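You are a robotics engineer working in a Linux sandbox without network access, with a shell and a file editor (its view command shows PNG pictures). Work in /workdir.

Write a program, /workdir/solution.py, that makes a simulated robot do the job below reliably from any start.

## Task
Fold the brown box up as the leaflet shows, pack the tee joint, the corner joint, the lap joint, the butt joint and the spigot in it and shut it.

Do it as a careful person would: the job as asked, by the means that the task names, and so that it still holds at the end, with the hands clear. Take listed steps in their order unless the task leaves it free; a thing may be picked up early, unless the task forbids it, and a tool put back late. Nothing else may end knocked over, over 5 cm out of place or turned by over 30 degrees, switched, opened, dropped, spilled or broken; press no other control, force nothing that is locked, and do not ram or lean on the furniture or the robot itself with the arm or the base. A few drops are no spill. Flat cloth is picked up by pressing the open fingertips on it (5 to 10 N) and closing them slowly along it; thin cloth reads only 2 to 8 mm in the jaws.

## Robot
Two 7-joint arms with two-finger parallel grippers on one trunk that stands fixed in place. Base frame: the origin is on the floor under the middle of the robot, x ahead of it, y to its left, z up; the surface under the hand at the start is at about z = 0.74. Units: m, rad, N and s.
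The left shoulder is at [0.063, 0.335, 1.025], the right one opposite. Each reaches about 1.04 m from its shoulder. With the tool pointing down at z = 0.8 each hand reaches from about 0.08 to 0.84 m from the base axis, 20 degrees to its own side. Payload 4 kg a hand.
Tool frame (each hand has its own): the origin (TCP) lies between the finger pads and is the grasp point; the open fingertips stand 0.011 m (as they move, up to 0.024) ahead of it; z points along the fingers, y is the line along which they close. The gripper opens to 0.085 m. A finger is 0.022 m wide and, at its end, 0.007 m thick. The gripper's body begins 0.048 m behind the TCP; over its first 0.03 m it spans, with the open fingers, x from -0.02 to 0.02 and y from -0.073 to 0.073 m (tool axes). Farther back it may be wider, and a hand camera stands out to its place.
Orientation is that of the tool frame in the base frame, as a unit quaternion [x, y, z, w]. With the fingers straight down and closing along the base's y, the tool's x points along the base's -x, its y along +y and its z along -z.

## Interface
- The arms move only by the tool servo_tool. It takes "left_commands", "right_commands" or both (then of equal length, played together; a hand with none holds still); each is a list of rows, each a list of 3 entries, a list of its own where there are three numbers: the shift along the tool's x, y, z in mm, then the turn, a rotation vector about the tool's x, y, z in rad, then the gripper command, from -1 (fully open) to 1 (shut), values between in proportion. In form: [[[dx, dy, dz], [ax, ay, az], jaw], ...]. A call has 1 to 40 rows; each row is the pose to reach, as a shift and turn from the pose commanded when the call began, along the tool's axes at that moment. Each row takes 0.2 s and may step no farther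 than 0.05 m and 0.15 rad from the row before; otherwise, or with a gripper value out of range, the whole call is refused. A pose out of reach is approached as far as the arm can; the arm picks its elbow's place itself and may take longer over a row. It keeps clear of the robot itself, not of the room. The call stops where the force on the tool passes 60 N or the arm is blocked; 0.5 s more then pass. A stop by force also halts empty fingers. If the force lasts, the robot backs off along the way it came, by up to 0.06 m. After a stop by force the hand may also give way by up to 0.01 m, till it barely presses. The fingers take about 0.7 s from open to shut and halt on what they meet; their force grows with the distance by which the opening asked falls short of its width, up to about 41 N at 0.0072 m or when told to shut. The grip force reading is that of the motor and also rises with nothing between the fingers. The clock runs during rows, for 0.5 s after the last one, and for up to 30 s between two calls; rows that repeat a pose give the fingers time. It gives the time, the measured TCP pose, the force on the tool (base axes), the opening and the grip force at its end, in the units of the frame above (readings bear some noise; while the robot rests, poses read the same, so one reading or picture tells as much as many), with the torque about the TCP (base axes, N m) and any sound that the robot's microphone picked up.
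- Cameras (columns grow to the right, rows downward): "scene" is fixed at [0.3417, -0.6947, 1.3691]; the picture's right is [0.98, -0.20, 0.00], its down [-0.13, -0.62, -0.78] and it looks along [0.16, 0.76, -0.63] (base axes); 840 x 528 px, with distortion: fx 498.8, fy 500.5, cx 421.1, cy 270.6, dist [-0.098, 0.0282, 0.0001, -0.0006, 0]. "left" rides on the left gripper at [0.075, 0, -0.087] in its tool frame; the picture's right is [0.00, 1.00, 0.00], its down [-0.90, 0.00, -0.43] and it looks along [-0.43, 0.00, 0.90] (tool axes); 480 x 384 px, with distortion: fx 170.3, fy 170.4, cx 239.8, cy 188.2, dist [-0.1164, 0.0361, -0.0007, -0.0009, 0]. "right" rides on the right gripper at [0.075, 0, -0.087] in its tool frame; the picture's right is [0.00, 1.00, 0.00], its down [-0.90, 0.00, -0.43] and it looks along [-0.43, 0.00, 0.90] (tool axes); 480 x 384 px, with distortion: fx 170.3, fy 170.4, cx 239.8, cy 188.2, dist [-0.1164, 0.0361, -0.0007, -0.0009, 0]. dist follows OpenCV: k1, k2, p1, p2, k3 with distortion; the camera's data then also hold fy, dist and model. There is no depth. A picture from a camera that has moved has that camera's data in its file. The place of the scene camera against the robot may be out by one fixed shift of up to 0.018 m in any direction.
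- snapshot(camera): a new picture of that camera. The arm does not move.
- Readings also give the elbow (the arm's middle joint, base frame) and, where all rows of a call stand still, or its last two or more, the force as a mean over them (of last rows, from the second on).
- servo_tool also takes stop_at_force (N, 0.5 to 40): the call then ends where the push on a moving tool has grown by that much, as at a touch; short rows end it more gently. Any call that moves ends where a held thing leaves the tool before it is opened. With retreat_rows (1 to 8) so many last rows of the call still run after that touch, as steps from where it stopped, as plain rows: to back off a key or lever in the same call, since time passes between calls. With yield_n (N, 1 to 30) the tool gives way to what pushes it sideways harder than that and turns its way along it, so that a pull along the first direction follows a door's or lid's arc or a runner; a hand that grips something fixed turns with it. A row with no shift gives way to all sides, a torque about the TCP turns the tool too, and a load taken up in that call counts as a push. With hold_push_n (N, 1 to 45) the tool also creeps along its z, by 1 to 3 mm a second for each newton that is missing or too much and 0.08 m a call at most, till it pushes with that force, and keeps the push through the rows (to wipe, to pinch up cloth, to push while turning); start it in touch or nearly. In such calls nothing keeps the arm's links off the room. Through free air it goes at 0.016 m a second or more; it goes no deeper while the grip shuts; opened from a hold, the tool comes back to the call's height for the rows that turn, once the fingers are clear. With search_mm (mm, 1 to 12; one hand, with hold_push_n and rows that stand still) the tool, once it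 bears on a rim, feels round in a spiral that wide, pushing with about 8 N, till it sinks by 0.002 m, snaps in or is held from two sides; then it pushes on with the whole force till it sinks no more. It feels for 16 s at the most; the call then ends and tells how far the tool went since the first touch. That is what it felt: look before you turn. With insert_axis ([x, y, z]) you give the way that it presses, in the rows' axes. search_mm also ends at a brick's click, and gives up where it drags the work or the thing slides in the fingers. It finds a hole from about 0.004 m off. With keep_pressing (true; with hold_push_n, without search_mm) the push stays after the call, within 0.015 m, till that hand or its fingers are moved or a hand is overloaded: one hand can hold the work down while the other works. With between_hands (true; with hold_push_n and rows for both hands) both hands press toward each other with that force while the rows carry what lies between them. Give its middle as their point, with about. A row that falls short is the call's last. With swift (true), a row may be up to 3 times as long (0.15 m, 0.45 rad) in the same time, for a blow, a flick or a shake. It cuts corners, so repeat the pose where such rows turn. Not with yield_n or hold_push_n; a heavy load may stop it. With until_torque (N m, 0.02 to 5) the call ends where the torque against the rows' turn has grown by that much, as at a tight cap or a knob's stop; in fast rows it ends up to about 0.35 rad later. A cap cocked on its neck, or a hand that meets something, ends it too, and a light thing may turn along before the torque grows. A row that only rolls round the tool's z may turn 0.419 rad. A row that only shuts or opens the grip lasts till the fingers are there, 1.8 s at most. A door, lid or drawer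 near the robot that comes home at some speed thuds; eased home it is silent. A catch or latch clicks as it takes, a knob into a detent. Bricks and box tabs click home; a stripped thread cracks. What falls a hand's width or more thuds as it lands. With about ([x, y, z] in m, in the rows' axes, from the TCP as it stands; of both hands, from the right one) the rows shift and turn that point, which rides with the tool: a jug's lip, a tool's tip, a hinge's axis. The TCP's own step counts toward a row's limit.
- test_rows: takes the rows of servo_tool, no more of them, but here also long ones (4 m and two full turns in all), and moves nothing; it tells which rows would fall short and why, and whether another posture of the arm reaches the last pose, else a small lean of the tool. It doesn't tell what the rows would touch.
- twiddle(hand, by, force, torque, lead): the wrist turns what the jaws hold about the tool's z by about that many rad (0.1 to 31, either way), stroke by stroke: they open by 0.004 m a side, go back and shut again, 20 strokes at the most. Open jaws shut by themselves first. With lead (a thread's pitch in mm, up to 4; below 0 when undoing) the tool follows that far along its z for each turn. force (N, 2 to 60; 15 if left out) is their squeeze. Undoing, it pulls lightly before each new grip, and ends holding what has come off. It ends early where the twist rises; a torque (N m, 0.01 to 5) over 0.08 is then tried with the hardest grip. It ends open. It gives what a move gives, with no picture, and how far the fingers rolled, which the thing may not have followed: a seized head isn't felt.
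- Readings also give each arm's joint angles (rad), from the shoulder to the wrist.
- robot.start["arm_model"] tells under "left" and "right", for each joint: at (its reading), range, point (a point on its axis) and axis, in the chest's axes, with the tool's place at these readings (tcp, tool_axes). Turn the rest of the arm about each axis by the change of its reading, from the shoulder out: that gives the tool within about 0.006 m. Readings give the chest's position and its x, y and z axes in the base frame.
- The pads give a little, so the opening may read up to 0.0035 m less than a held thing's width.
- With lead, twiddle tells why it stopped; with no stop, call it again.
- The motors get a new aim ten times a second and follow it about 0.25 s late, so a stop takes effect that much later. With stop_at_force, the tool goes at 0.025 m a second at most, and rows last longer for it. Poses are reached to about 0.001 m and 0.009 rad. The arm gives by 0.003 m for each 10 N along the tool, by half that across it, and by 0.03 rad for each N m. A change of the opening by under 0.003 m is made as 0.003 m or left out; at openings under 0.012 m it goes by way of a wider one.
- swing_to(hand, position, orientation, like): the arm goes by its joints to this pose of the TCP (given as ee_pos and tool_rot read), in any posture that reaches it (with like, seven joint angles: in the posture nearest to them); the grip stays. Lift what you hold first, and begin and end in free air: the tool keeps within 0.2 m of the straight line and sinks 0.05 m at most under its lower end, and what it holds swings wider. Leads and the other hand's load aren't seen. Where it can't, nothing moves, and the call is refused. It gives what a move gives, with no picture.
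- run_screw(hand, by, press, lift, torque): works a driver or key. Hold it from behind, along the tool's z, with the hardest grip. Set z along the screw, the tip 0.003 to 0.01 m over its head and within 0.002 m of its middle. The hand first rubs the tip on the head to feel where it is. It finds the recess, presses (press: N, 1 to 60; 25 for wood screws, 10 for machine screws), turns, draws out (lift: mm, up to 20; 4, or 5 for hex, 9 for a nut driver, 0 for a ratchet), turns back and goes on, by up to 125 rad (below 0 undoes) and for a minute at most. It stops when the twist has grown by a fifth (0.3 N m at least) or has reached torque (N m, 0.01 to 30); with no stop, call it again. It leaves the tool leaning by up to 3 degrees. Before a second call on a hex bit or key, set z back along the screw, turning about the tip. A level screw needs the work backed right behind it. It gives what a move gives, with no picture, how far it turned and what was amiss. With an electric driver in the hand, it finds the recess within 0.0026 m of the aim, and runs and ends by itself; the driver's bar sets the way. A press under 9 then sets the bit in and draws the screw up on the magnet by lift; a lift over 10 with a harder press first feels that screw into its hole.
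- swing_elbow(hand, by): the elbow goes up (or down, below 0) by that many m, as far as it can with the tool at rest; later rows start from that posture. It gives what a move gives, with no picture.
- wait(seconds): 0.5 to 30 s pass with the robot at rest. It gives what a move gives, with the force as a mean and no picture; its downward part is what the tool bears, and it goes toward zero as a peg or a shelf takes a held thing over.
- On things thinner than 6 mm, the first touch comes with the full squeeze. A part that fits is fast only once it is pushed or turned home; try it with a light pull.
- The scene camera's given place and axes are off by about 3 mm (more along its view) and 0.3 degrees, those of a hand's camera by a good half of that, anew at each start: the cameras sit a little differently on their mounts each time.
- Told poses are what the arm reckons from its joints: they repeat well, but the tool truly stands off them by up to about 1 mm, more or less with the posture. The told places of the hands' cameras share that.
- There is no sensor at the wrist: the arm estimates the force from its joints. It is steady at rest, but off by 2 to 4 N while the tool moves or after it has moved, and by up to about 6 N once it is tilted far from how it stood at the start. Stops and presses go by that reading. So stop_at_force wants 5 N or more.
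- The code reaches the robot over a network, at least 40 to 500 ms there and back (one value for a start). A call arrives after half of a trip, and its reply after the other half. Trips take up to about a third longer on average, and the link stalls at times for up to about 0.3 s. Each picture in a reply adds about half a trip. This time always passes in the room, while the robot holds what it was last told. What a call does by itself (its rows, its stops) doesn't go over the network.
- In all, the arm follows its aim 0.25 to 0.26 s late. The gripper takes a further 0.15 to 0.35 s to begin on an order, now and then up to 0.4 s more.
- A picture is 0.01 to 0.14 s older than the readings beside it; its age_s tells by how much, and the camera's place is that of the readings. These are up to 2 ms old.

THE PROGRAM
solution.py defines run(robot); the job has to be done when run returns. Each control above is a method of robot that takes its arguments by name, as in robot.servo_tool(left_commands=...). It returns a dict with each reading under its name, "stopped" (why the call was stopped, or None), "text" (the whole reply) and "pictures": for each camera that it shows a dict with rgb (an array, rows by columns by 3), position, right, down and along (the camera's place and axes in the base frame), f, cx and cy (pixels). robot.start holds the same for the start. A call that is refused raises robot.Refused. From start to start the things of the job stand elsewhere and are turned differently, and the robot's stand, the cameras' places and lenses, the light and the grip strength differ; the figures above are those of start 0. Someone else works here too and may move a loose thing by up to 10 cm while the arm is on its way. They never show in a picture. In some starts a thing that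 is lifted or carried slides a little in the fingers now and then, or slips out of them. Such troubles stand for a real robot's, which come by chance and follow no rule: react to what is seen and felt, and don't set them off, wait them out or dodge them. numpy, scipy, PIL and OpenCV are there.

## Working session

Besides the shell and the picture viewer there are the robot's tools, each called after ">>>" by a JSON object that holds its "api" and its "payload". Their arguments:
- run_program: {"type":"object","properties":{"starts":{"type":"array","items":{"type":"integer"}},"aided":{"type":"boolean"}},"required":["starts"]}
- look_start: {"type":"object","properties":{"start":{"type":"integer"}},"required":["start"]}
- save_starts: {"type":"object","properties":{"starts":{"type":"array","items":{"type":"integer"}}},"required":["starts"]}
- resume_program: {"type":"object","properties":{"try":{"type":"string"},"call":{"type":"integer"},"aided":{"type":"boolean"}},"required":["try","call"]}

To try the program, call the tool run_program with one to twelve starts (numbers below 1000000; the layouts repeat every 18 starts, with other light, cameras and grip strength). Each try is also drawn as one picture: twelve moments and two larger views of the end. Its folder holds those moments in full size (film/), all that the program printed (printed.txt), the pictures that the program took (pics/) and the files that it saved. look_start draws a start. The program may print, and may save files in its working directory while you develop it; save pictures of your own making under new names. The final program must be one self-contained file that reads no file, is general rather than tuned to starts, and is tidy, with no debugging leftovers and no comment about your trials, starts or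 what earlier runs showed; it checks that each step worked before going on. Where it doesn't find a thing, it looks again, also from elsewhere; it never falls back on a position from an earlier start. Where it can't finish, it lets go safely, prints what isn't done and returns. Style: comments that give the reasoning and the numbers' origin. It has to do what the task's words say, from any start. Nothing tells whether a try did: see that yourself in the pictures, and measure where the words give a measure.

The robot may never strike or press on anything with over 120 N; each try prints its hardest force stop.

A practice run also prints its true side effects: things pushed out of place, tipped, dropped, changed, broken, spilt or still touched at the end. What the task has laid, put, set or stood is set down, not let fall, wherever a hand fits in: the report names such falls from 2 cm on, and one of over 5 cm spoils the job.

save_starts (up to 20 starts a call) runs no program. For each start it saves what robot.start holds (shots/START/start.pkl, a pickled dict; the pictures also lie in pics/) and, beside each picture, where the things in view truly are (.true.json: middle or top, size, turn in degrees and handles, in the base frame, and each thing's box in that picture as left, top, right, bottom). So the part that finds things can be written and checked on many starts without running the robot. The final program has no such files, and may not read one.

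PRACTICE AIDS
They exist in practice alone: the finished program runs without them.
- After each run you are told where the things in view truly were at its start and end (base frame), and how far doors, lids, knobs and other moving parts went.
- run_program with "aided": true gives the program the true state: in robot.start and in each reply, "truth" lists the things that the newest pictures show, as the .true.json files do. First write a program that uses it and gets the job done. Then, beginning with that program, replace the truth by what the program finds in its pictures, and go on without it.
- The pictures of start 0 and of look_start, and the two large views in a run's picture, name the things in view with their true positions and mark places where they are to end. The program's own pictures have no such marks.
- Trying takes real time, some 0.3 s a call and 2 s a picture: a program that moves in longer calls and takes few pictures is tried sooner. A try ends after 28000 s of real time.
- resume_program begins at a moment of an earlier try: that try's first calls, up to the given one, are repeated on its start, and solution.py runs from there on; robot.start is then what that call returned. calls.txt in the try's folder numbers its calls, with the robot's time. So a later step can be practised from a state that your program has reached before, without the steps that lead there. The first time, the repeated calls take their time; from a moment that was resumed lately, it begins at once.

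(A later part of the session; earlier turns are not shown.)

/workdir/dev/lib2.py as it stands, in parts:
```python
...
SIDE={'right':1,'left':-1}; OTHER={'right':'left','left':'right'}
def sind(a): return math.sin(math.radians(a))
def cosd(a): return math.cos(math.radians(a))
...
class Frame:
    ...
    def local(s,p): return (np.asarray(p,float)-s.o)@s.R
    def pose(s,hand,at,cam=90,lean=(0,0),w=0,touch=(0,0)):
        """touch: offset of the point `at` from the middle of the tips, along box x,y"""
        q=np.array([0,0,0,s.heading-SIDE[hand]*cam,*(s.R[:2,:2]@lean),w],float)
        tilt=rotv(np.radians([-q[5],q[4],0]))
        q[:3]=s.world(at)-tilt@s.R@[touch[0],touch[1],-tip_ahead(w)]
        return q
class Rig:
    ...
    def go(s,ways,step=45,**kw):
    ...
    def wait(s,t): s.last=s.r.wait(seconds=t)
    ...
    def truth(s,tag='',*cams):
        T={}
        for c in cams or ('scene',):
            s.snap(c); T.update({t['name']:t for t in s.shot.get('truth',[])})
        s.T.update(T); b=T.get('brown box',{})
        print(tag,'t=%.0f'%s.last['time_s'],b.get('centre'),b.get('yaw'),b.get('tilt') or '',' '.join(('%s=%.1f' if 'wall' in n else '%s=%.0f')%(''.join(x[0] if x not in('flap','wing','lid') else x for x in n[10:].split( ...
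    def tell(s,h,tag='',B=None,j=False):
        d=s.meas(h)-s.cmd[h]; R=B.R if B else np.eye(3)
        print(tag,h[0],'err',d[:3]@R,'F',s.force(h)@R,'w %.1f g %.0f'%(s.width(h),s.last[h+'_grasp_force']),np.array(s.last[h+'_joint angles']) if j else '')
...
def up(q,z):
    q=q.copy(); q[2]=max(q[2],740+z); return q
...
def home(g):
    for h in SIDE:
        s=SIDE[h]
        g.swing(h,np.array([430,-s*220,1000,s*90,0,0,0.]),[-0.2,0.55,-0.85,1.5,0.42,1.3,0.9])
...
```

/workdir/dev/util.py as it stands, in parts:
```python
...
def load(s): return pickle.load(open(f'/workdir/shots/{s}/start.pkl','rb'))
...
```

```bash
cd /workdir; ls; ls start0/pics shots/0 shots/0/pics; ls runs/048_start0 runs/048_start0/pics | head -50; cat runs/048_start0/printed.txt | tail -30; cat runs/049_start0/printed.txt | tail -12; cat shots/0/pics/*scene*.true.json | head -c 5000
```

```text
dev
pics
runs
shots
solution.py
start0
shots/0:
pics
start.pkl

shots/0/pics:
000_left.json
000_left.png
000_left.true.json
000_right.json
000_right.png
000_right.true.json
000_scene.json
000_scene.png
000_scene.true.json

start0/pics:
000_left.json
000_left.png
000_right.json
000_right.png
000_scene.json
000_scene.png
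runs/048_start0:
calls.txt
film
film.png
pics
printed.txt
solution.py

runs/048_start0/pics:
185_scene.json
185_scene.png
188_scene.json
188_scene.png
190_scene.json
190_scene.png
192_scene.json
192_scene.png
194_scene.json
194_scene.png
196_scene.json
196_scene.png
198_scene.json
198_scene.png
200_scene.json
200_scene.png
202_scene.json
202_scene.png
over l err [ 2.  12.  16.1] F [-1.3 12.5 27.9] w 62.4 g 1 
over r err [  1.4 -12.7 -13.6] F [  0.7 -10.6 -24.8] w 0.0 g 33 
over t=344 [0.385, -0.002, 0.741] -93.0  lidflap=63 lid=58 rlidwing=94 wt=87.8 llidwing=96 iw=91.4 fw=89.4 lfe=90 rs=92 rfe=90 ls=92
back r err [ 0.8  0.3 -0.3] F [-1.1  1.8  0.4] w 0.0 g 30 [ 0.4  1.  -0.2  1.1 -0.1  1.3 -0.5]
back t=348 [0.382, -0.002, 0.741] -92.0  lidflap=58 bw=90.5 lid=64 lbe=90 wt=87.8 iw=91.4 llidwing=96 fw=89.4 rbe=92
bent l err [-0.  -0.5  1. ] F [-0.5 -3.1  2.6] w 62.4 g 1 
bent r err [ 1.   0.6 -0.1] F [-0.8  3.  -0.2] w 0.0 g 31 
bent t=349 [0.382, -0.002, 0.741] -92.0  lidflap=70 bw=90.5 lid=65 wt=87.8 lbe=90 iw=91.4 llidwing=96 fw=89.4 rbe=92
bent l err [-0.6 -1.3  0.8] F [-0.7 -5.8  2.2] w 62.7 g 2 
bent r err [ 1.   1.8 -0.1] F [-0.8  3.7  0. ] w 0.0 g 31 
bent t=350 [0.381, -0.002, 0.741] -93.0  lidflap=80 bw=90.5 lid=66 wt=87.8 lbe=90 iw=91.4 llidwing=96 fw=89.4 lfe=90
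bent l err [-0.7 -2.6  0.7] F [-0.1 -6.3  1.6] w 62.7 g 3 
bent r err [ 1.1  2.3 -0.1] F [-0.2  4.4 -0.5] w 0.0 g 31 
bent t=351 [0.381, -0.002, 0.741] -93.0  lidflap=92 bw=90.5 lid=67 wt=87.8 lbe=90 iw=91.4 llidwing=96 fw=89.4 lfe=90
bent l err [-1.  -2.7  0.2] F [-0.  -6.   3.1] w 62.7 g 3 
bent r err [ 1.1  3.  -0.1] F [-0.9  5.3 -0.4] w 0.0 g 31 
bent t=352 [0.38, -0.002, 0.741] -93.0  lidflap=103 bw=90.2 lid=69 wt=87.8 lbe=90 iw=91.4 llidwing=96 fw=89.4 lfe=90
bent l err [-0.3 -3.2  1. ] F [ 0.7 -9.5  4.4] w 63.3 g 4 
bent r err [1.2 4.  0. ] F [-1.3  7.1 -0.2] w 0.0 g 31 
bent t=353 [0.38, -0.002, 0.741] -93.0  lidflap=111 bw=89.9 lid=70 wt=87.8 lbe=90 iw=91.4 llidwing=96 fw=89.4 lfe=90
in l err [-0.2 -3.2  0.4] F [ 1.  -6.9  2.7] w 63.3 g 4 
in r err [1.2 4.1 0. ] F [-1.2  7.9  0.1] w 0.0 g 31 
in t=356 [0.379, -0.002, 0.742] -92.0  lidflap=112 bw=87.7 lid=82 wt=87.7 iw=91.4 fw=89.4 lbe=90 lfe=90 llidwing=96
STOP stopped in row 3 (left hand): the held thing left the tool; the commanded pose i
slack l err [0. 0. 0.] F [-1.3  3.8  2. ] w 62.4 g 1 
slack t=357 [0.377, -0.002, 0.741] -92.0  lidflap=96 bw=89.0 wt=87.7 lid=80 iw=91.4 fw=89.4 lbe=90 llidwing=96 ls=92 rlidwing=94
let go t=359 [0.374, -0.002, 0.741] -92.0  lidflap=71 bw=83.3 lid=66 lbe=89 wt=87.7 llidwing=96 iw=91.4 fw=89.4 ls=92 rlidwing=94
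STOP stopped in row 11 (left hand): the held thing left the tool; the commanded pose 
home l err [0.4 1.4 7.1] F [-3.5 -0.4 13.7] w 0.0 g 31 
home t=363 [0.379, -0.001, 0.741] -93.0  wt=87.7 lidflap=-34 bw=87.9 iw=91.4 lid=92 fw=89.4 lbe=90 llidwing=95 ls=92 rlidwing=93
off t=367 [0.379, -0.001, 0.741] -93.0  lidflap=-3 lid=49 llidwing=95 rlidwing=93 wt=87.7 iw=91.4 fw=89.4 bw=49.5 lbe=89
later t=388 [0.379, -0.001, 0.741] -93.0  lidflap=-3 lid=49 llidwing=95 rlidwing=93 wt=87.7 iw=91.4 fw=89.4 bw=49.5 lbe=89
{"time_s": 0.0, "things": [{"name": "brown box", "centre": [0.466, 0.001, 0.741], "size": [0.203, 0.143, 0.003], "yaw": -76.0, "tilt": 0, "foot_top_z": [0.74, 0.743], "box": [355, 254, 468, 341]}, {"name": "tee joint", "centre": [0.466, 0.426, 0.75], "size": [0.04, 0.04, 0.02], "yaw": 27.0, "tilt": 0, "foot_top_z": [0.74, 0.76], "box": [368, 177, 389, 191]}, {"name": "brown box inside", "top": [0.468, 0.001, 0.743], "size": [0.176, 0.106], "yaw": -76.0}, {"name": "corner joint", "centre": [0.557, 0.215, 0.75], "size": [0.04, 0.032, 0.02], "yaw": -56.0, "tilt": 0, "foot_top_z": [0.74, 0.76], "box": [419, 213, 442, 233]}, {"name": "lap joint", "centre": [0.472, 0.324, 0.748], "size": [0.04, 0.048, 0.016], "yaw": 4.0, "tilt": 0, "foot_top_z": [0.74, 0.756], "box": [376, 194, 396, 212]}, {"name": "butt joint", "centre": [0.445, -0.354, 0.747], "size": [0.032, 0.05, 0.015], "yaw": -83.0, "tilt": 0, "foot_top_z": [0.74, 0.755], "box": [420, 440, 462, 477]}, {"name": "spigot", "centre": [0.453, -0.209, 0.75], "size": [0.038, 0.038, 0.02], "yaw": -157.0, "tilt": 0, "foot_top_z": [0.74, 0.76], "box": [408, 366, 441, 393]}, {"name": "brown box right side", "centre": [0.497, -0.121, 0.741], "moves": "turns", "axis": [-0.97, -0.25, 0.0], "pivot": [0.491, -0.098, 0.741], "now":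 0.0, "shut_open": [90.0, 0.0], "box": [397, 315, 479, 358]}, {"name": "brown box right back ear", "centre": [0.589, -0.097, 0.741], "handles": [[0.608, -0.088, 0.741]], "moves": "turns", "axis": [0.25, -0.97, 0.0], "pivot": [0.563, -0.105, 0.741], "now": 0.0, "shut_open": [90.0, 0.0], "box": [467, 306, 501, 332]}, {"name": "brown box right front ear", "centre": [0.402, -0.145, 0.741], "handles": [[0.379, -0.146, 0.741]], "moves": "turns", "axis": [-0.25, 0.97, 0.0], "pivot": [0.431, -0.138, 0.741], "now": -0.0, "shut_open": [90.0, 0.0], "box": [366, 340, 408, 366]}, {"name": "brown box back wall", "centre": [0.559, 0.024, 0.741], "moves": "turns", "axis": [0.25, -0.97, 0.0], "pivot": [0.535, 0.018, 0.741], "now": -0.0, "shut_open": [90.0, 0.0], "box": [419, 248, 490, 315]}, {"name": "brown box right lid wing", "centre": [0.678, -0.064, 0.741], "handles": [[0.692, -0.075, 0.741]], "moves": "turns", "axis": [-0.97, -0.25, 0.0], "pivot": [0.67, -0.048, 0.741], "now": 0.0, "shut_open": [90.0, 0.0], "box": [492, 286, 549, 311]}, {"name": "brown box front wall", "centre": [0.373, -0.023, 0.741], "moves": "turns", "axis": [-0.25, 0.97, 0.0], "pivot": [0.397, -0.017, 0.741], "now": -0.0, "shut_open": [90.0, 0.0], "box": [331, 272, 395, 350]}, {"name": "brown box wall top", "centre": [0.347, -0.029, 0.741], "moves": "turns", "axis": [-0.25, 0.97, 0.0], "pivot": [0.35, -0.029, 0.741], "now": -0.0, "shut_open": [90.0, 0.0], "box": [329, 280, 368, 349]}, {"name": "brown box lid", "centre": [0.647, 0.046, 0.741], "moves": "turns", "axis": [0.25, -0.97, 0.0], "pivot": [0.582, 0.03, 0.741], "now": -0.0, "shut_open": [90.0, 0.0], "box": [441, 234, 546, 306]}, {"name": "brown box inner wall", "centre": [0.321, -0.036, 0.741], "handles": [[0.305, -0.04, 0.741]], "moves": "turns", "axis":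 [-0.25, 0.97, 0.0], "pivot": [0.343, -0.03, 0.741], "now": -0.0, "shut_open": [90.0, 0.0], "box": [307, 281, 365, 357]}]}
```

View /workdir/start0/pics/000_scene.png

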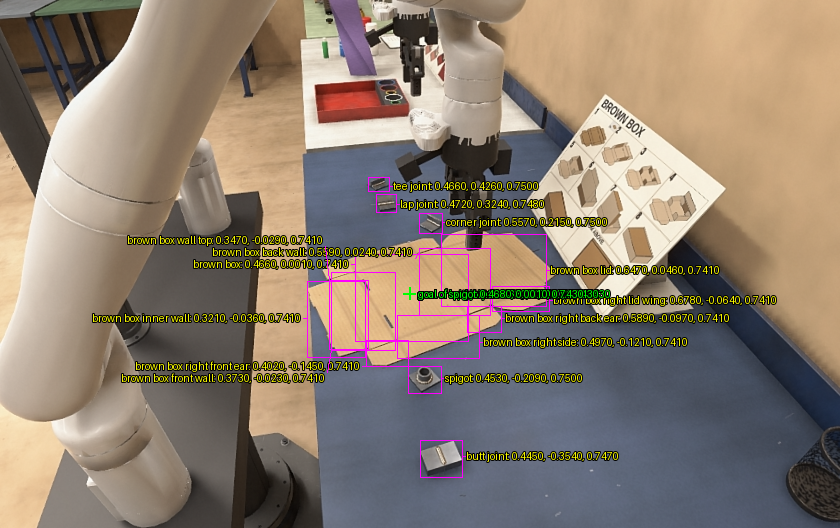

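```bash
cd /workdir/dev; cat > e28.py <<'EOF'
def lid_pt(bw,ld,r,off=0):
    y=71.7+48*cosd(bw)+r*cosd(bw+ld)+off*sind(bw+ld); z=1.5+48*sind(bw)+r*sind(bw+ld)-off*cosd(bw+ld)
    return np.array([y,z])
def run(robot):
    g=Rig(robot); B=Frame(382,-1,-1.5)
    h='right'; o='left'
    def Fl(ld,fl,push=0,sink=0,r=23,w=62,gap=0):
        a=90+ld+fl; N=lid_pt(90,ld,133)+r*np.array([cosd(a),sind(a)])+1.5*np.array([sind(a),-cosd(a)])
        depth=r*sind(fl)-1.5*cosd(fl)+1.5+gap
        tilt=math.degrees(math.asin(depth/w))-(90-ld)
        return B.pose(o,(-20,N[0]+push,N[1]-sink),90,(-8,-tilt),w,(0,-w/2))
    def D(ld,y,zn=55,sink=3,w=62):
        z=51+(71.7-y-w)*math.tan(math.radians(90-ld))-sink
        return B.pose(o,(-20,y,zn),90,(-8,-math.degrees(math.asin((z-zn)/w))),w,(0,-w/2))
    K=lambda y,z: B.pose(h,(-15,y,z),0,(5,25),touch=(0,-11))
    g.cmd[o]=Fl(78,103,6,2); g.cmd[h]=K(67,42)
    g.go({o:[D(81,-57,54),D(83,-61),D(85,-66),D(86,-71),D(87,-77)]},step=5); g.tell(o,'87',B); g.tell(h,'87',B); g.truth('87','scene')
    g.go({o:[D(88,-85),D(89,-95,sink=5),D(90,-100,sink=8)]},step=5); g.tell(o,'90',B); g.tell(h,'90',B); g.truth('90','scene',o)
    g.wait(10)
    g.go({h:[K(85,42),K(100,200)]},step=10); g.tell(o,'noback',B); g.truth('noback','scene')
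    g.go({o:[D(90,-100,65,-10),D(90,-100,200,-145)]},step=10); g.truth('off','scene',o,h)
    g.wait(20); g.truth('later','scene',o,h)
EOF
cat lib2.py e28.py > ../solution.py
```

```text
(no output)
```

>>> {"api": "resume_program", "payload": {"try": "048_start0", "call": 165, "aided": true}}

```text
start 0: the program ran to its end; ended at 401 s after 16 calls; force stops 0; side effects: none; picture: runs/050_start0/film.png
truly, at the start (base frame, m): brown box middle [0.466, 0.001, 0.741], turned -76.0 degrees; tee joint middle [0.466, 0.426, 0.75], turned 27.0 degrees; brown box inside top [0.468, 0.001, 0.743], turned -76.0 degrees; corner joint middle [0.557, 0.215, 0.75], turned -56.0 degrees; lap joint middle [0.472, 0.324, 0.748], turned 4.0 degrees; butt joint middle [0.445, -0.354, 0.747], turned -83.0 degrees; spigot middle [0.453, -0.209, 0.75], turned -157.0 degrees; brown box right side middle [0.497, -0.121, 0.741], turned to 0.0 degrees (shut 90.0, open 0.0); brown box right back ear middle [0.589, -0.097, 0.741], turned to 0.0 degrees (shut 90.0, open 0.0); brown box right front ear middle [0.402, -0.145, 0.741], turned to -0.0 degrees (shut 90.0, open 0.0); brown box back wall middle [0.559, 0.024, 0.741], turned to -0.0 degrees (shut 90.0, open 0.0); brown box right lid wing middle [0.678, -0.064, 0.741], turned to 0.0 degrees (shut 90.0, open 0.0); brown box front wall middle [0.373, -0.023, 0.741], turned to -0.0 degrees (shut 90.0, open 0.0); brown box wall top middle [0.347, -0.029, 0.741], turned to -0.0 degrees (shut 90.0, open 0.0); brown box lid middle [0.647, 0.046, 0.741], turned to -0.0 degrees (shut 90.0, open 0.0); brown box inner wall middle [0.321, -0.036, 0.741], turned to -0.0 degrees (shut 90.0, open 0.0)
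truly, at the end (base frame, m): brown box middle [0.374, -0.003, 0.741], turned -92.0 degrees; tee joint middle [0.466, 0.426, 0.75], turned 27.0 degrees; brown box inside top [0.376, -0.003, 0.743], turned -92.0 degrees; corner joint middle [0.6, 0.33, 0.75], turned -56.0 degrees; lap joint middle [0.472, 0.324, 0.748], turned 4.0 degrees; butt joint middle [0.445, -0.354, 0.747], turned -83.0 degrees; spigot middle [0.56, -0.33, 0.75], turned -157.0 degrees; brown box wall top middle [0.306, -0.001, 0.79], turned to 86.8 degrees (shut 90.0, open 0.0); brown box lid middle [0.381, -0.003, 0.787], turned to 94.7 degrees (shut 90.0, open 0.0); brown box inner wall middle [0.309, -0.002, 0.766], turned to 92.6 degrees (shut 90.0, open 0.0); brown box front wall middle [0.302, -0.001, 0.766], turned to 89.4 degrees (shut 90.0, open 0.0); brown box lid flap middle [0.314, -0.002, 0.765], turned to 84.7 degrees (shut 90.0, open 0.0); brown box back wall middle [0.447, -0.005, 0.766], turned to 87.5 degrees (shut 90.0, open 0.0); brown box left lid wing middle [0.382, 0.092, 0.769], turned to 95.7 degrees (shut 90.0, open 0.0); brown box left side middle [0.377, 0.098, 0.766], turned to 91.4 degrees (shut 90.0, open 0.0); brown box right side middle [0.371, -0.104, 0.766], turned to 91.4 degrees (shut 90.0, open 0.0)
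truly, parts that move: brown box right side turns from 90 (shut) to 0 (open) degrees: 0 at the start, 0 to 91.5 on the way, 91.4 at the end; brown box right back ear turns from 90 (shut) to 0 (open) degrees: 0 at the start, 0 to 0 on the way, 0 at the end; brown box right front ear turns from 90 (shut) to 0 (open) degrees: -0 at the start, -0 to -0 on the way, -0 at the end; brown box back wall turns from 90 (shut) to 0 (open) degrees: -0 at the start, -0 to 90.6 on the way, 87.5 at the end; brown box right lid wing turns from 90 (shut) to 0 (open) degrees: 0 at the start, 0 to 93.9 on the way, 93.9 at the end; brown box front wall turns from 90 (shut) to 0 (open) degrees: -0 at the start, -0 to 89.5 on the way, 89.4 at the end; brown box wall top turns from 90 (shut) to 0 (open) degrees: -0 at the start, -0 to 87.7 on the way, 86.8 at the end; brown box lid turns from 90 (shut) to 0 (open) degrees: -0 at the start, -0 to 94.7 on the way, 94.7 at the end
STOP stopped in row 6 (left hand): the held thing left the tool; the commanded pose i
87 l err [0. 0. 0.] F [2.9 1.6 3.3] w 62.1 g 1 
87 r err [ 0.  -0.6 -0.4] F [-0.5  1.8  0.3] w 0.0 g 33 
87 t=358 [0.375, -0.003, 0.741] -92.0  bw=90.1 wt=87.5 lid=89 lidflap=91 iw=91.6 fw=89.4 lbe=90 llidwing=96 ls=91 rlidwing=94 rs=92
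90 l err [0.2 3.5 4.9] F [-1.1  5.2  7.7] w 62.7 g 3 
90 r err [-0.1 -0.7 -0.2] F [-0.4  1.3  0.9] w 0.0 g 33 
90 t=360 [0.375, -0.003, 0.741] -92.0  wt=87.5 bw=90.6 iw=92.6 lidflap=87 fw=89.5 lid=92 lbe=90 llidwing=96 ls=91 rs=92
noback l err [0.1 2.3 4.3] F [-0.5  5.   6.9] w 62.4 g 2 
noback t=375 [0.374, -0.003, 0.741] -92.0  wt=87.4 iw=92.6 fw=89.5 lidflap=87 lid=92 llidwing=96 ls=91 bw=90.5 lbe=90 rs=91
off t=379 [0.374, -0.003, 0.741] -92.0  wt=86.8 lid=95 iw=92.6 fw=89.4 lidflap=85 bw=87.5 lbe=90 llidwing=96 ls=91 rs=91
later t=400 [0.374, -0.003, 0.741] -92.0  wt=86.8 lid=95 iw=92.6 fw=89.4 lidflap=85 bw=87.5 llidwing=96 ls=91 rs=91
```

View /workdir/runs/050_start0/film.png

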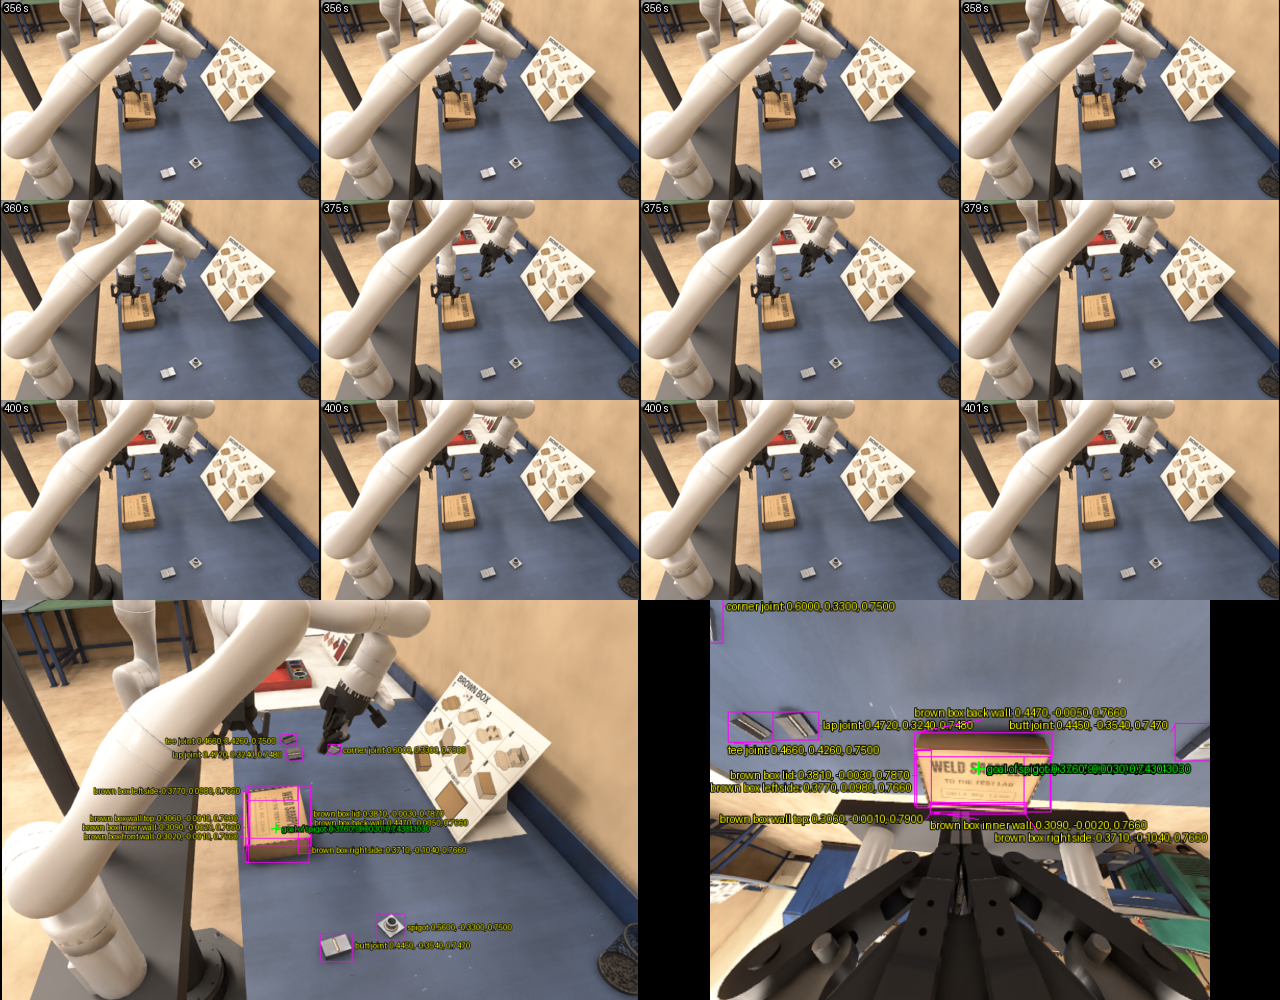

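```bash
cd /workdir/dev; cat util.py orthoall.py; ls ../pics | head -40; python3 - <<'EOF'
import json,pickle,numpy as np
np.set_printoptions(suppress=True,precision=3,linewidth=200)
for s in range(18):
    T={}
    for c in ('scene','left','right'):
        for t in json.load(open(f'/workdir/shots/{s}/pics/000_{c}.true.json'))['things']: T[t['name']]=t
    st=pickle.load(open(f'/workdir/shots/{s}/start.pkl','rb'))
    b=T.get('brown box',{})
    print(s,'box',b.get('centre'),b.get('yaw'),'|',' '.join('%s(%d,%d)'%(n[:3],t['centre'][0]*1000,t['centre'][1]*1000) for n,t in T.items() if not n.startswith('brown')),'| L',np.array(st['left_ee_pos']),'R',np.array(st['right_ee_pos']), st['pictures']['scene']['position'])
EOF
```

```text
import numpy as np, cv2, json, pickle
from PIL import Image
def load(s): return pickle.load(open(f'/workdir/shots/{s}/start.pkl','rb'))
def truth(s,c='scene'): return json.load(open(f'/workdir/shots/{s}/pics/000_{c}.true.json'))['things']
def loadpic(path):
    p=json.load(open(path.replace('.png','.json'))); p['rgb']=np.array(Image.open(path).convert('RGB')); return p
def project(p,X):
    X=np.asarray(X,float); d=X-np.array(p['position'])
    z=d@np.array(p['along']); x=d@np.array(p['right'])/z; y=d@np.array(p['down'])/z
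    k1,k2,p1,p2,k3=p.get('dist',[0]*5); r2=x*x+y*y
    k=1+k1*r2+k2*r2*r2+k3*r2**3
    xd=x*k+2*p1*x*y+p2*(r2+2*x*x); yd=y*k+p1*(r2+2*y*y)+2*p2*x*y
    return np.stack([p['f']*xd+p['cx'],p.get('fy',p['f'])*yd+p['cy']],-1),z
def ortho(p,o,ex,ey,xr,yr,res):
    xs=np.arange(xr[0],xr[1],res); ys=np.arange(yr[1],yr[0],-res)
    X=np.array(o)+xs[None,:,None]*np.array(ex)+ys[:,None,None]*np.array(ey)
    uv,z=project(p,X); uv[z<0.01]=-10
    return cv2.remap(p['rgb'],uv[...,0].astype('f4'),uv[...,1].astype('f4'),cv2.INTER_CUBIC)
from util import *
import sys
W=[]
for s in range(18):
    p=loadpic(f'/workdir/shots/{s}/pics/000_scene.png')
    im=ortho(p,(0,0,0.741),(0,-1,0),(1,0,0),(-0.6,0.6),(0.1,1.0),1/300.)
    im=np.ascontiguousarray(im[:270,:360])
    for x in np.arange(0.2,1.0,0.1):
        r=int((1-x)*300); cv2.line(im,(0,r),(8,r),(255,255,0),1); cv2.line(im,(176,r),(184,r),(255,0,0),1); cv2.putText(im,'%.1f'%x,(9,r+4),0,0.35,(255,255,0))
    cv2.putText(im,str(s),(320,20),0,0.6,(255,0,0),2)
    W.append(im)
W+= [W[0]*0]*2
Image.fromarray(np.vstack([np.hstack(W[i:i+5]) for i in range(0,20,5)])).save('/tmp/a.png')
m.png
0 box [0.466, 0.001, 0.741] -76.0 | tee(466,426) cor(557,215) lap(472,324) but(445,-354) spi(453,-209) | L [0.545 0.359 1.02 ] R [ 0.527 -0.133  0.977] [ 0.342 -0.695  1.369]
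1 box [0.611, 0.029, 0.741] 55.0 | tee(508,435) cor(698,216) lap(495,316) but(415,-203) spi(483,-177) | L [0.483 0.249 0.996] R [ 0.536 -0.082  0.976] [0.164 0.801 1.852]
2 box [0.386, 0.041, 0.741] -94.0 | tee(656,288) cor(447,286) lap(371,241) but(419,-331) spi(338,-240) | L [0.469 0.274 1.078] R [ 0.437 -0.143  1.069] [ 0.281 -0.659  1.5  ]
3 box [0.551, -0.069, 0.741] -139.0 | tee(514,184) cor(562,364) lap(640,183) but(491,-397) spi(460,-313) | L [0.502 0.21  1.014] R [ 0.506 -0.198  0.996] [ 0.126 -1.345  1.796]
4 box [0.473, -0.056, 0.741] -43.0 | tee(463,261) cor(411,389) lap(398,186) but(609,-284) spi(396,-297) | L [0.498 0.216 1.048] R [ 0.505 -0.202  1.042] [0.405 0.657 1.539]
5 box [0.494, -0.084, 0.741] -95.0 | tee(483,125) cor(379,106) lap(580,348) but(395,-307) spi(644,-400) | L [0.524 0.141 0.988] R [ 0.539 -0.32   0.972] [ 0.36  -0.053  1.779]
6 box [0.401, -0.042, 0.741] -76.0 | tee(351,233) cor(262,182) lap(478,251) but(336,-331) spi(455,-247) | L [0.518 0.166 1.007] R [ 0.483 -0.249  1.08 ] [ 0.347 -0.69   1.369]
7 box [0.562, -0.051, 0.741] 76.0 | tee(687,142) cor(577,230) lap(727,284) but(575,-298) spi(704,-315) | L [0.533 0.235 0.986] R [ 0.493 -0.229  0.983] [0.014 0.784 2.252]
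8 box [0.472, -0.032, 0.741] -119.0 | tee(478,214) cor(376,202) lap(500,308) but(553,-269) spi(436,-293) | L [0.551 0.3   0.981] R [ 0.528 -0.247  0.979] [0.171 0.455 1.573]
9 box [0.379, 0.058, 0.741] -81.0 | tee(424,241) cor(381,438) lap(348,322) but(280,-177) spi(539,-200) | L [0.497 0.382 1.051] R [ 0.532 -0.11   1.026] [ 0.299 -0.583  1.424]
10 box [0.384, -0.107, 0.741] -96.0 | tee(404,77) cor(583,153) lap(400,221) but(316,-410) spi(398,-387) | L [0.447 0.106 1.064] R [ 0.493 -0.387  1.039] [ 0.031 -1.356  1.838]
11 box [0.48, -0.043, 0.741] -73.0 | tee(552,148) cor(422,145) lap(499,223) but(389,-312) spi(545,-395) | L [0.521 0.154 1.025] R [ 0.472 -0.269  1.06 ] [ 0.171 -1.052  1.542]
12 box [0.584, -0.164, 0.741] 94.0 | tee(428,50) cor(327,104) lap(510,180) but(402,-387) spi(577,-384) | L [0.538 0.072 1.046] R [ 0.498 -0.38   1.011] [ 0.327 -0.79   1.357]
13 box [0.368, 0.04, 0.741] -81.0 | tee(369,400) cor(481,282) lap(326,286) but(228,-176) spi(407,-243) | L [0.516 0.413 1.042] R [ 0.372 -0.055  1.033] [ 0.285 -0.41   1.591]
14 box [0.578, -0.008, 0.741] -173.0 | tee(452,393) cor(422,314) lap(671,330) but(648,-369) spi(438,-251) | L [0.555 0.291 0.976] R [ 0.528 -0.128  1.027] [ 0.562 -0.77   1.365]
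15 box [0.39, -0.037, 0.741] -89.0 | tee(337,212) cor(569,167) lap(445,245) but(414,-319) spi(334,-228) | L [0.505 0.202 0.992] R [ 0.505 -0.201  1.028] [-0.059  0.407  1.447]
16 box [0.579, -0.003, 0.741] 173.0 | tee(548,304) cor(282,68) lap(403,178) but(583,-380) spi(346,-392) lea(829,-206) | L [0.504 0.203 1.043] R [ 0.558 -0.285  0.974] [ 0.157 -0.79   1.374]
17 box [0.518, -0.052, 0.741] -76.0 | tee(481,307) cor(400,209) lap(677,231) but(483,-320) spi(672,-237) | L [0.482 0.251 0.995] R [ 0.516 -0.172  1.04 ] [ 0.371 -0.545  1.502]
```

```bash
cd /workdir/dev; python3 orthoall.py
```

```text
(no output)
```

View /tmp/a.png

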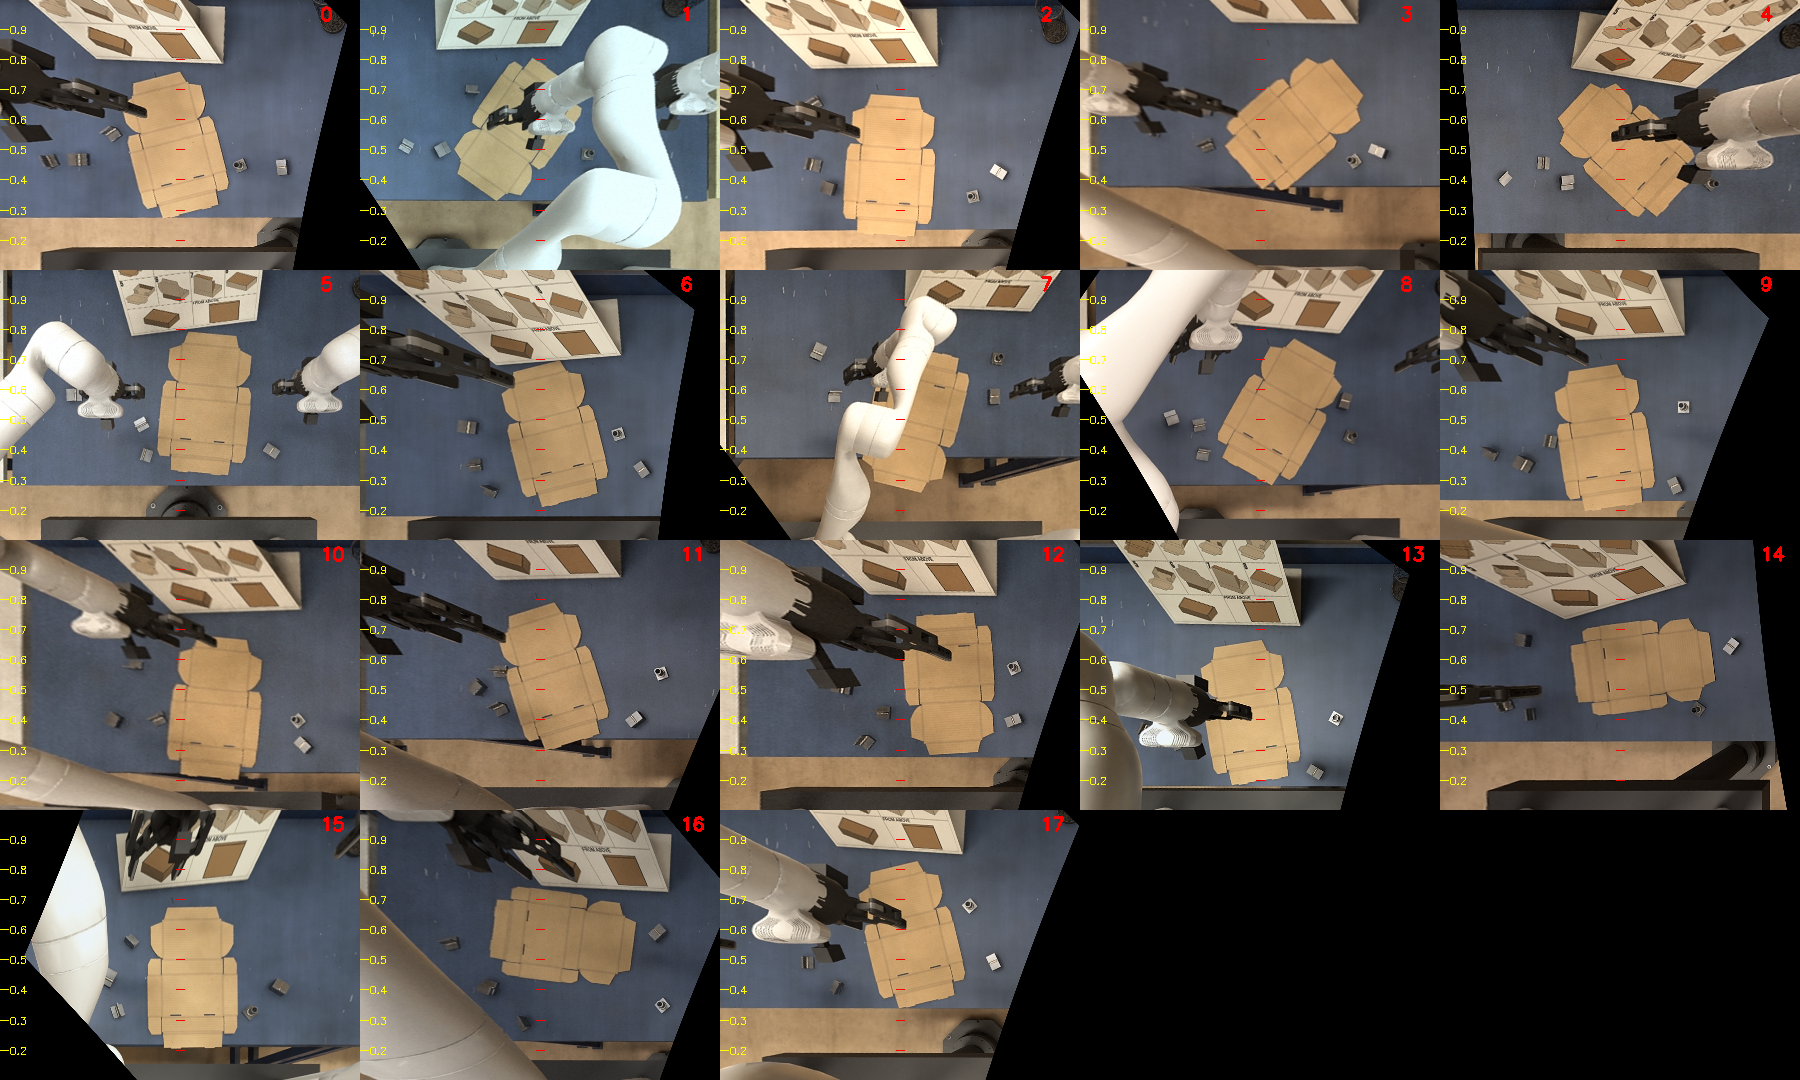

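```bash
cd /workdir/dev; python3 - <<'EOF'
import json,pickle,numpy as np
np.set_printoptions(suppress=True,precision=2,linewidth=200)
for s in range(18):
    st=pickle.load(open(f'/workdir/shots/{s}/start.pkl','rb'))
    p=st['pictures']['left']
    print(s,np.array(st['left_joint angles']),np.array(st['right_joint angles']),np.array(st['left_tool_rot']),np.array(st['right_tool_rot']),np.array(st['chest position']),p['f'],p['rgb'].shape)
print(st.keys(), p.keys()); print({k:v for k,v in p.items() if k!='rgb'})
print(st['arm_model'])
EOF
grep home ../runs/013_start0/printed.txt; grep turned ../runs/013_start0/printed.txt | head -3
```

```text
0 [ 0.49  0.56  0.95  1.39 -0.45  1.42 -2.69] [ 0.04  0.6  -0.61  1.36  0.35  1.28  2.47] [0. 1. 0. 0.] [ 0.  1.  0. -0.] [-0.    0.    1.02] 170.3 (384, 480, 3)
1 [-0.21  0.39 -0.56  1.6   0.22  1.21  2.74] [ 0.22  0.65 -0.48  1.25  0.29  1.32  2.45] [0. 1. 0. 0.] [-0.  1.  0.  0.] [-0.    0.    1.02] 170.3 (384, 480, 3)
2 [-0.54  0.4  -1.    1.45  0.34  1.48  2.68] [-0.03  0.34 -0.69  1.45  0.22  1.43  2.48] [-0.  1.  0.  0.] [0. 1. 0. 0.] [0.   0.   1.02] 170.3 (384, 480, 3)
3 [-0.28  0.53 -0.89  1.46  0.41  1.35  2.51] [-0.24  0.56 -0.86  1.48  0.43  1.31  2.48] [0. 1. 0. 0.] [0. 1. 0. 0.] [ 0.   -0.    1.02] 170.3 (384, 480, 3)
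4 [-0.14  0.41 -0.59  1.4   0.23  1.4   2.68] [-0.24  0.51 -0.85  1.38  0.38  1.42  2.53] [-0.  1.  0.  0.] [0. 1. 0. 0.] [ 0.   -0.    1.02] 170.3 (384, 480, 3)
5 [ 0.01  0.59 -0.65  1.36  0.35  1.31  2.47] [-0.57  0.69 -1.05  1.47  0.6   1.33  2.62] [-0.  1.  0. -0.] [0. 1. 0. 0.] [0.   0.   1.02] 170.3 (384, 480, 3)
6 [ 0.05  0.5  -0.48  1.39  0.23  1.31  2.6 ] [-0.53  0.54 -1.23  1.39  0.5   1.56  2.49] [-0.  1.  0.  0.] [-0.  1.  0.  0.] [0.   0.   1.02] 170.3 (384, 480, 3)
7 [-0.27  0.58 -0.78  1.44  0.41  1.29  2.6 ] [-0.41  0.58 -1.03  1.57  0.51  1.28  2.45] [-0.  1. -0.  0.] [0. 1. 0. 0.] [ 0.   -0.    1.02] 170.3 (384, 480, 3)
8 [-0.58  0.85 -1.34  1.41  0.83  1.51  2.43] [-0.38  0.63 -0.94  1.47  0.51  1.3   2.53] [0. 1. 0. 0.] [ 0.  1.  0. -0.] [0.   0.   1.02] 170.3 (384, 480, 3)
9 [ 0.59  0.46  1.12  1.48 -0.41  1.46 -2.61] [ 0.18  0.57 -0.46  1.2   0.24  1.42  2.53] [0. 1. 0. 0.] [-0.  1.  0.  0.] [-0.   -0.    1.02] 170.3 (384, 480, 3)
10 [ 0.25  0.36 -0.41  1.39  0.14  1.42  2.49] [ 0.5   0.41  0.94  1.52 -0.33  1.38 -2.68] [0. 1. 0. 0.] [0. 1. 0. 0.] [0.   0.   1.02] 170.3 (384, 480, 3)
11 [ 0.05  0.52 -0.52  1.31  0.25  1.38  2.57] [-0.65  0.59 -1.37  1.48  0.58  1.53  2.44] [-0.  1.  0.  0.] [0. 1. 0. 0.] [0.   0.   1.02] 170.3 (384, 480, 3)
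12 [ 0.24  0.64 -0.54  1.04  0.31  1.54  2.44] [ 0.68  0.61  1.35  1.58 -0.61  1.44 -2.44] [-0.  1.  0. -0.] [0. 1. 0. 0.] [0.   0.   1.02] 170.3 (384, 480, 3)
13 [ 0.45  0.5   1.03  1.42 -0.43  1.45 -2.56] [ 0.6   0.28 -0.15  1.57  0.04  1.29  2.38] [0. 1. 0. 0.] [0. 1. 0. 0.] [0.   0.   1.02] 170.3 (384, 480, 3)
14 [-0.39  0.64 -0.83  1.4   0.47  1.3   2.68] [ 0.05  0.58 -0.65  1.24  0.34  1.43  2.48] [0. 1. 0. 0.] [0. 1. 0. 0.] [0.   0.   1.02] 170.3 (384, 480, 3)
15 [-0.39  0.7  -1.22  1.49  0.66  1.41  2.29] [-0.29  0.56 -0.97  1.41  0.46  1.41  2.46] [-0.  1. -0.  0.] [-0.  1.  0.  0.] [0.   0.   1.02] 170.3 (384, 480, 3)
16 [-0.16  0.46 -0.7   1.38  0.29  1.4   2.61] [-0.47  0.75 -1.09  1.39  0.67  1.4   2.53] [-0.  1.  0.  0.] [-0.  1. -0. -0.] [ 0.   -0.    1.02] 170.3 (384, 480, 3)
17 [-0.47  0.53 -1.02  1.6   0.46  1.28  2.52] [-0.12  0.53 -0.78  1.32  0.37  1.44  2.5 ] [0. 1. 0. 0.] [0. 1. 0. 0.] [ 0.   -0.    1.02] 170.3 (384, 480, 3)
dict_keys(['stopped', 'text', 'time_s', 'left_ee_pos', 'left_tool_rot', 'left_contact_force', 'left_ft_torque', 'left_gripper_width', 'left_grasp_force', 'left_joint angles', 'left_elbow', 'right_ee_pos', 'right_tool_rot', 'right_contact_force', 'right_ft_torque', 'right_gripper_width', 'right_grasp_force', 'right_joint angles', 'right_elbow', 'chest position', 'chest axes', 'pictures', 'arm_model']) dict_keys(['position', 'right', 'down', 'along', 'f', 'cx', 'cy', 'fy', 'dist', 'model', 'age_s', 'rgb'])
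{'position': array([0.41, 0.25, 1.08]), 'right': array([0., 1., 0.]), 'down': array([ 0.9 , -0.  ,  0.43]), 'along': array([ 0.43,  0.  , -0.9 ]), 'f': 170.3, 'cx': 239.8, 'cy': 188.2, 'fy': 170.4, 'dist': array([-0.12,  0.04, -0.  , -0.  ,  0.  ]), 'model': 'radial', 'age_s': 0.023}
{'left': {'at': [-0.47246, 0.52604, -1.0198, 1.59628, 0.46304, 1.28177, 2.51991], 'range': [[-3.05433, 3.05433], [-2.19911, 2.19911], [-3.05433, 3.05433], [0.03491, 2.53073], [-3.05433, 3.05433], [-2.04204, 2.04204], [-3.05433, 3.05433]], 'point': [[0.06, 0.33, -0.1284], [0.0576, 0.3348, 0.0], [0.1487, 0.3885, 0.1819], [0.2401, 0.4315, 0.3666], [0.3998, 0.31, 0.31], [0.4823, 0.2507, 0.2798], [0.4823, 0.2506, 0.1123]], 'axis': [[0.0, 0.0, -1.0], [-0.4551, 0.8905, 0.0], [0.4471, 0.2285, 0.8648], [0.4178, 0.8015, -0.4277], [0.7792, -0.5582, -0.2849], [0.5825, 0.8128, 0.0005], [0.0005, 0.0003, -1.0]], 'slides': [False, False, False, False, False, False, False], 'tcp': [0.4823, 0.2507, -0.0297], 'tool_axes': [[-1.0, 0.0001, -0.0005], [0.0001, 1.0, 0.0003], [0.0005, 0.0003, -1.0]]}, 'right': {'at': [-0.12462, 0.53477, -0.78435, 1.31563, 0.37053, 1.43466, 2.50053], 'range': [[-3.05433, 3.05433], [-2.19911, 2.19911], [-3.05433, 3.05433], [0.03491, 2.53073], [-3.05433, 3.05433], [-2.04204, 2.04204], [-3.05433, 3.05433]], 'point': [[0.06, -0.33, -0.1284], [0.0593, -0.3353, 0.0], [0.1649, -0.355, 0.181], [0.268, -0.3633, 0.3643], [0.4309, -0.2356, 0.3391], [0.5153, -0.1731, 0.3252], [0.5156, -0.1724, 0.1577]], 'axis': [[0.0, 0.0, 1.0], [0.1243, 0.9923, 0.0], [-0.5057, 0.0633, -0.8604], [-0.5151, 0.7778, 0.36], [-0.7973, -0.589, 0.1319], [-0.5941, 0.8044, 0.0012], [-0.0024, -0.0032, 1.0]], 'slides': [False, False, False, False, False, False, False], 'tcp': [0.5159, -0.1719, 0.0157], 'tool_axes': [[-1.0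, 0.0048, -0.0023], [0.0048, 1.0, 0.0032], [0.0024, 0.0032, -1.0]]}}
home r err [-0.2 -0.3  0. ] F [ 2.4 -0.7 -1.5] w 85.2 [-0.4  0.4 -0.9  1.7  0.3  1.2  1. ]
home l err [-0.1 -0.2 -0.4] F [-0.7  0.9  0.2] w 85.2 [-0.4  0.4 -0.9  1.7  0.3  1.2  1. ]
turned r err [ 0.2  0.1 -0. ] F [ 2.4  1.3 -0.3] w 0.0 [ 0.4  0.4  0.   1.8 -0.   0.9 -1.9]
turned l err [0.1 0.  0.8] F [-0.4 -0.4  0. ] w 0.0 [ 0.4  0.4  0.1  1.8 -0.   0.9 -1.9]
```

```bash
cd /workdir/dev; cat > e29.py <<'EOF'
import json
def run(robot):
    t0=time.time()
    g=Rig(robot); W=Frame(0,0,0); T={}; log=[]
    def snap(h,tag):
        g.snap(h); log.append((h,tag,g.last[h+'_ee_pos'],g.last[h+'_tool_rot']))
        T.update({t['name']:t for t in g.shot['truth']})
    T.update({t['name']:t for t in robot.start['truth']})
    home(g)
    for cam,x,y,lean in ((-180,430,180,0),(-90,450,200,0),(0,470,150,-20),(90,480,110,0)):
        g.go({h:[W.pose(h,(SIDE[h]*y,x,280),cam,(0,lean),85)] for h in SIDE})
        for h in SIDE: snap(h,'survey')
    for n in ('tee joint','corner joint','lap joint','butt joint','spigot'):
        if n not in T: print('no',n); continue
        p=W.local(np.array(T[n]['centre'])*1000); h='left' if p[0]<0 else 'right'
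        g.go({h:[up(g.cmd[h],150),W.pose(h,(p[0],p[1]+75,60),-180,w=85)]}); snap(h,n)
        g.go({h:[W.pose(h,(p[0],p[1],60),-180,w=85)]}); snap(h,n)
    json.dump(dict(log=[(a,b,list(c),list(d)) for a,b,c,d in log],T=T),open('log.json','w'))
    print('real',time.time()-t0)
EOF
cat lib2.py e29.py > ../solution.py
```

```text
(no output)
```

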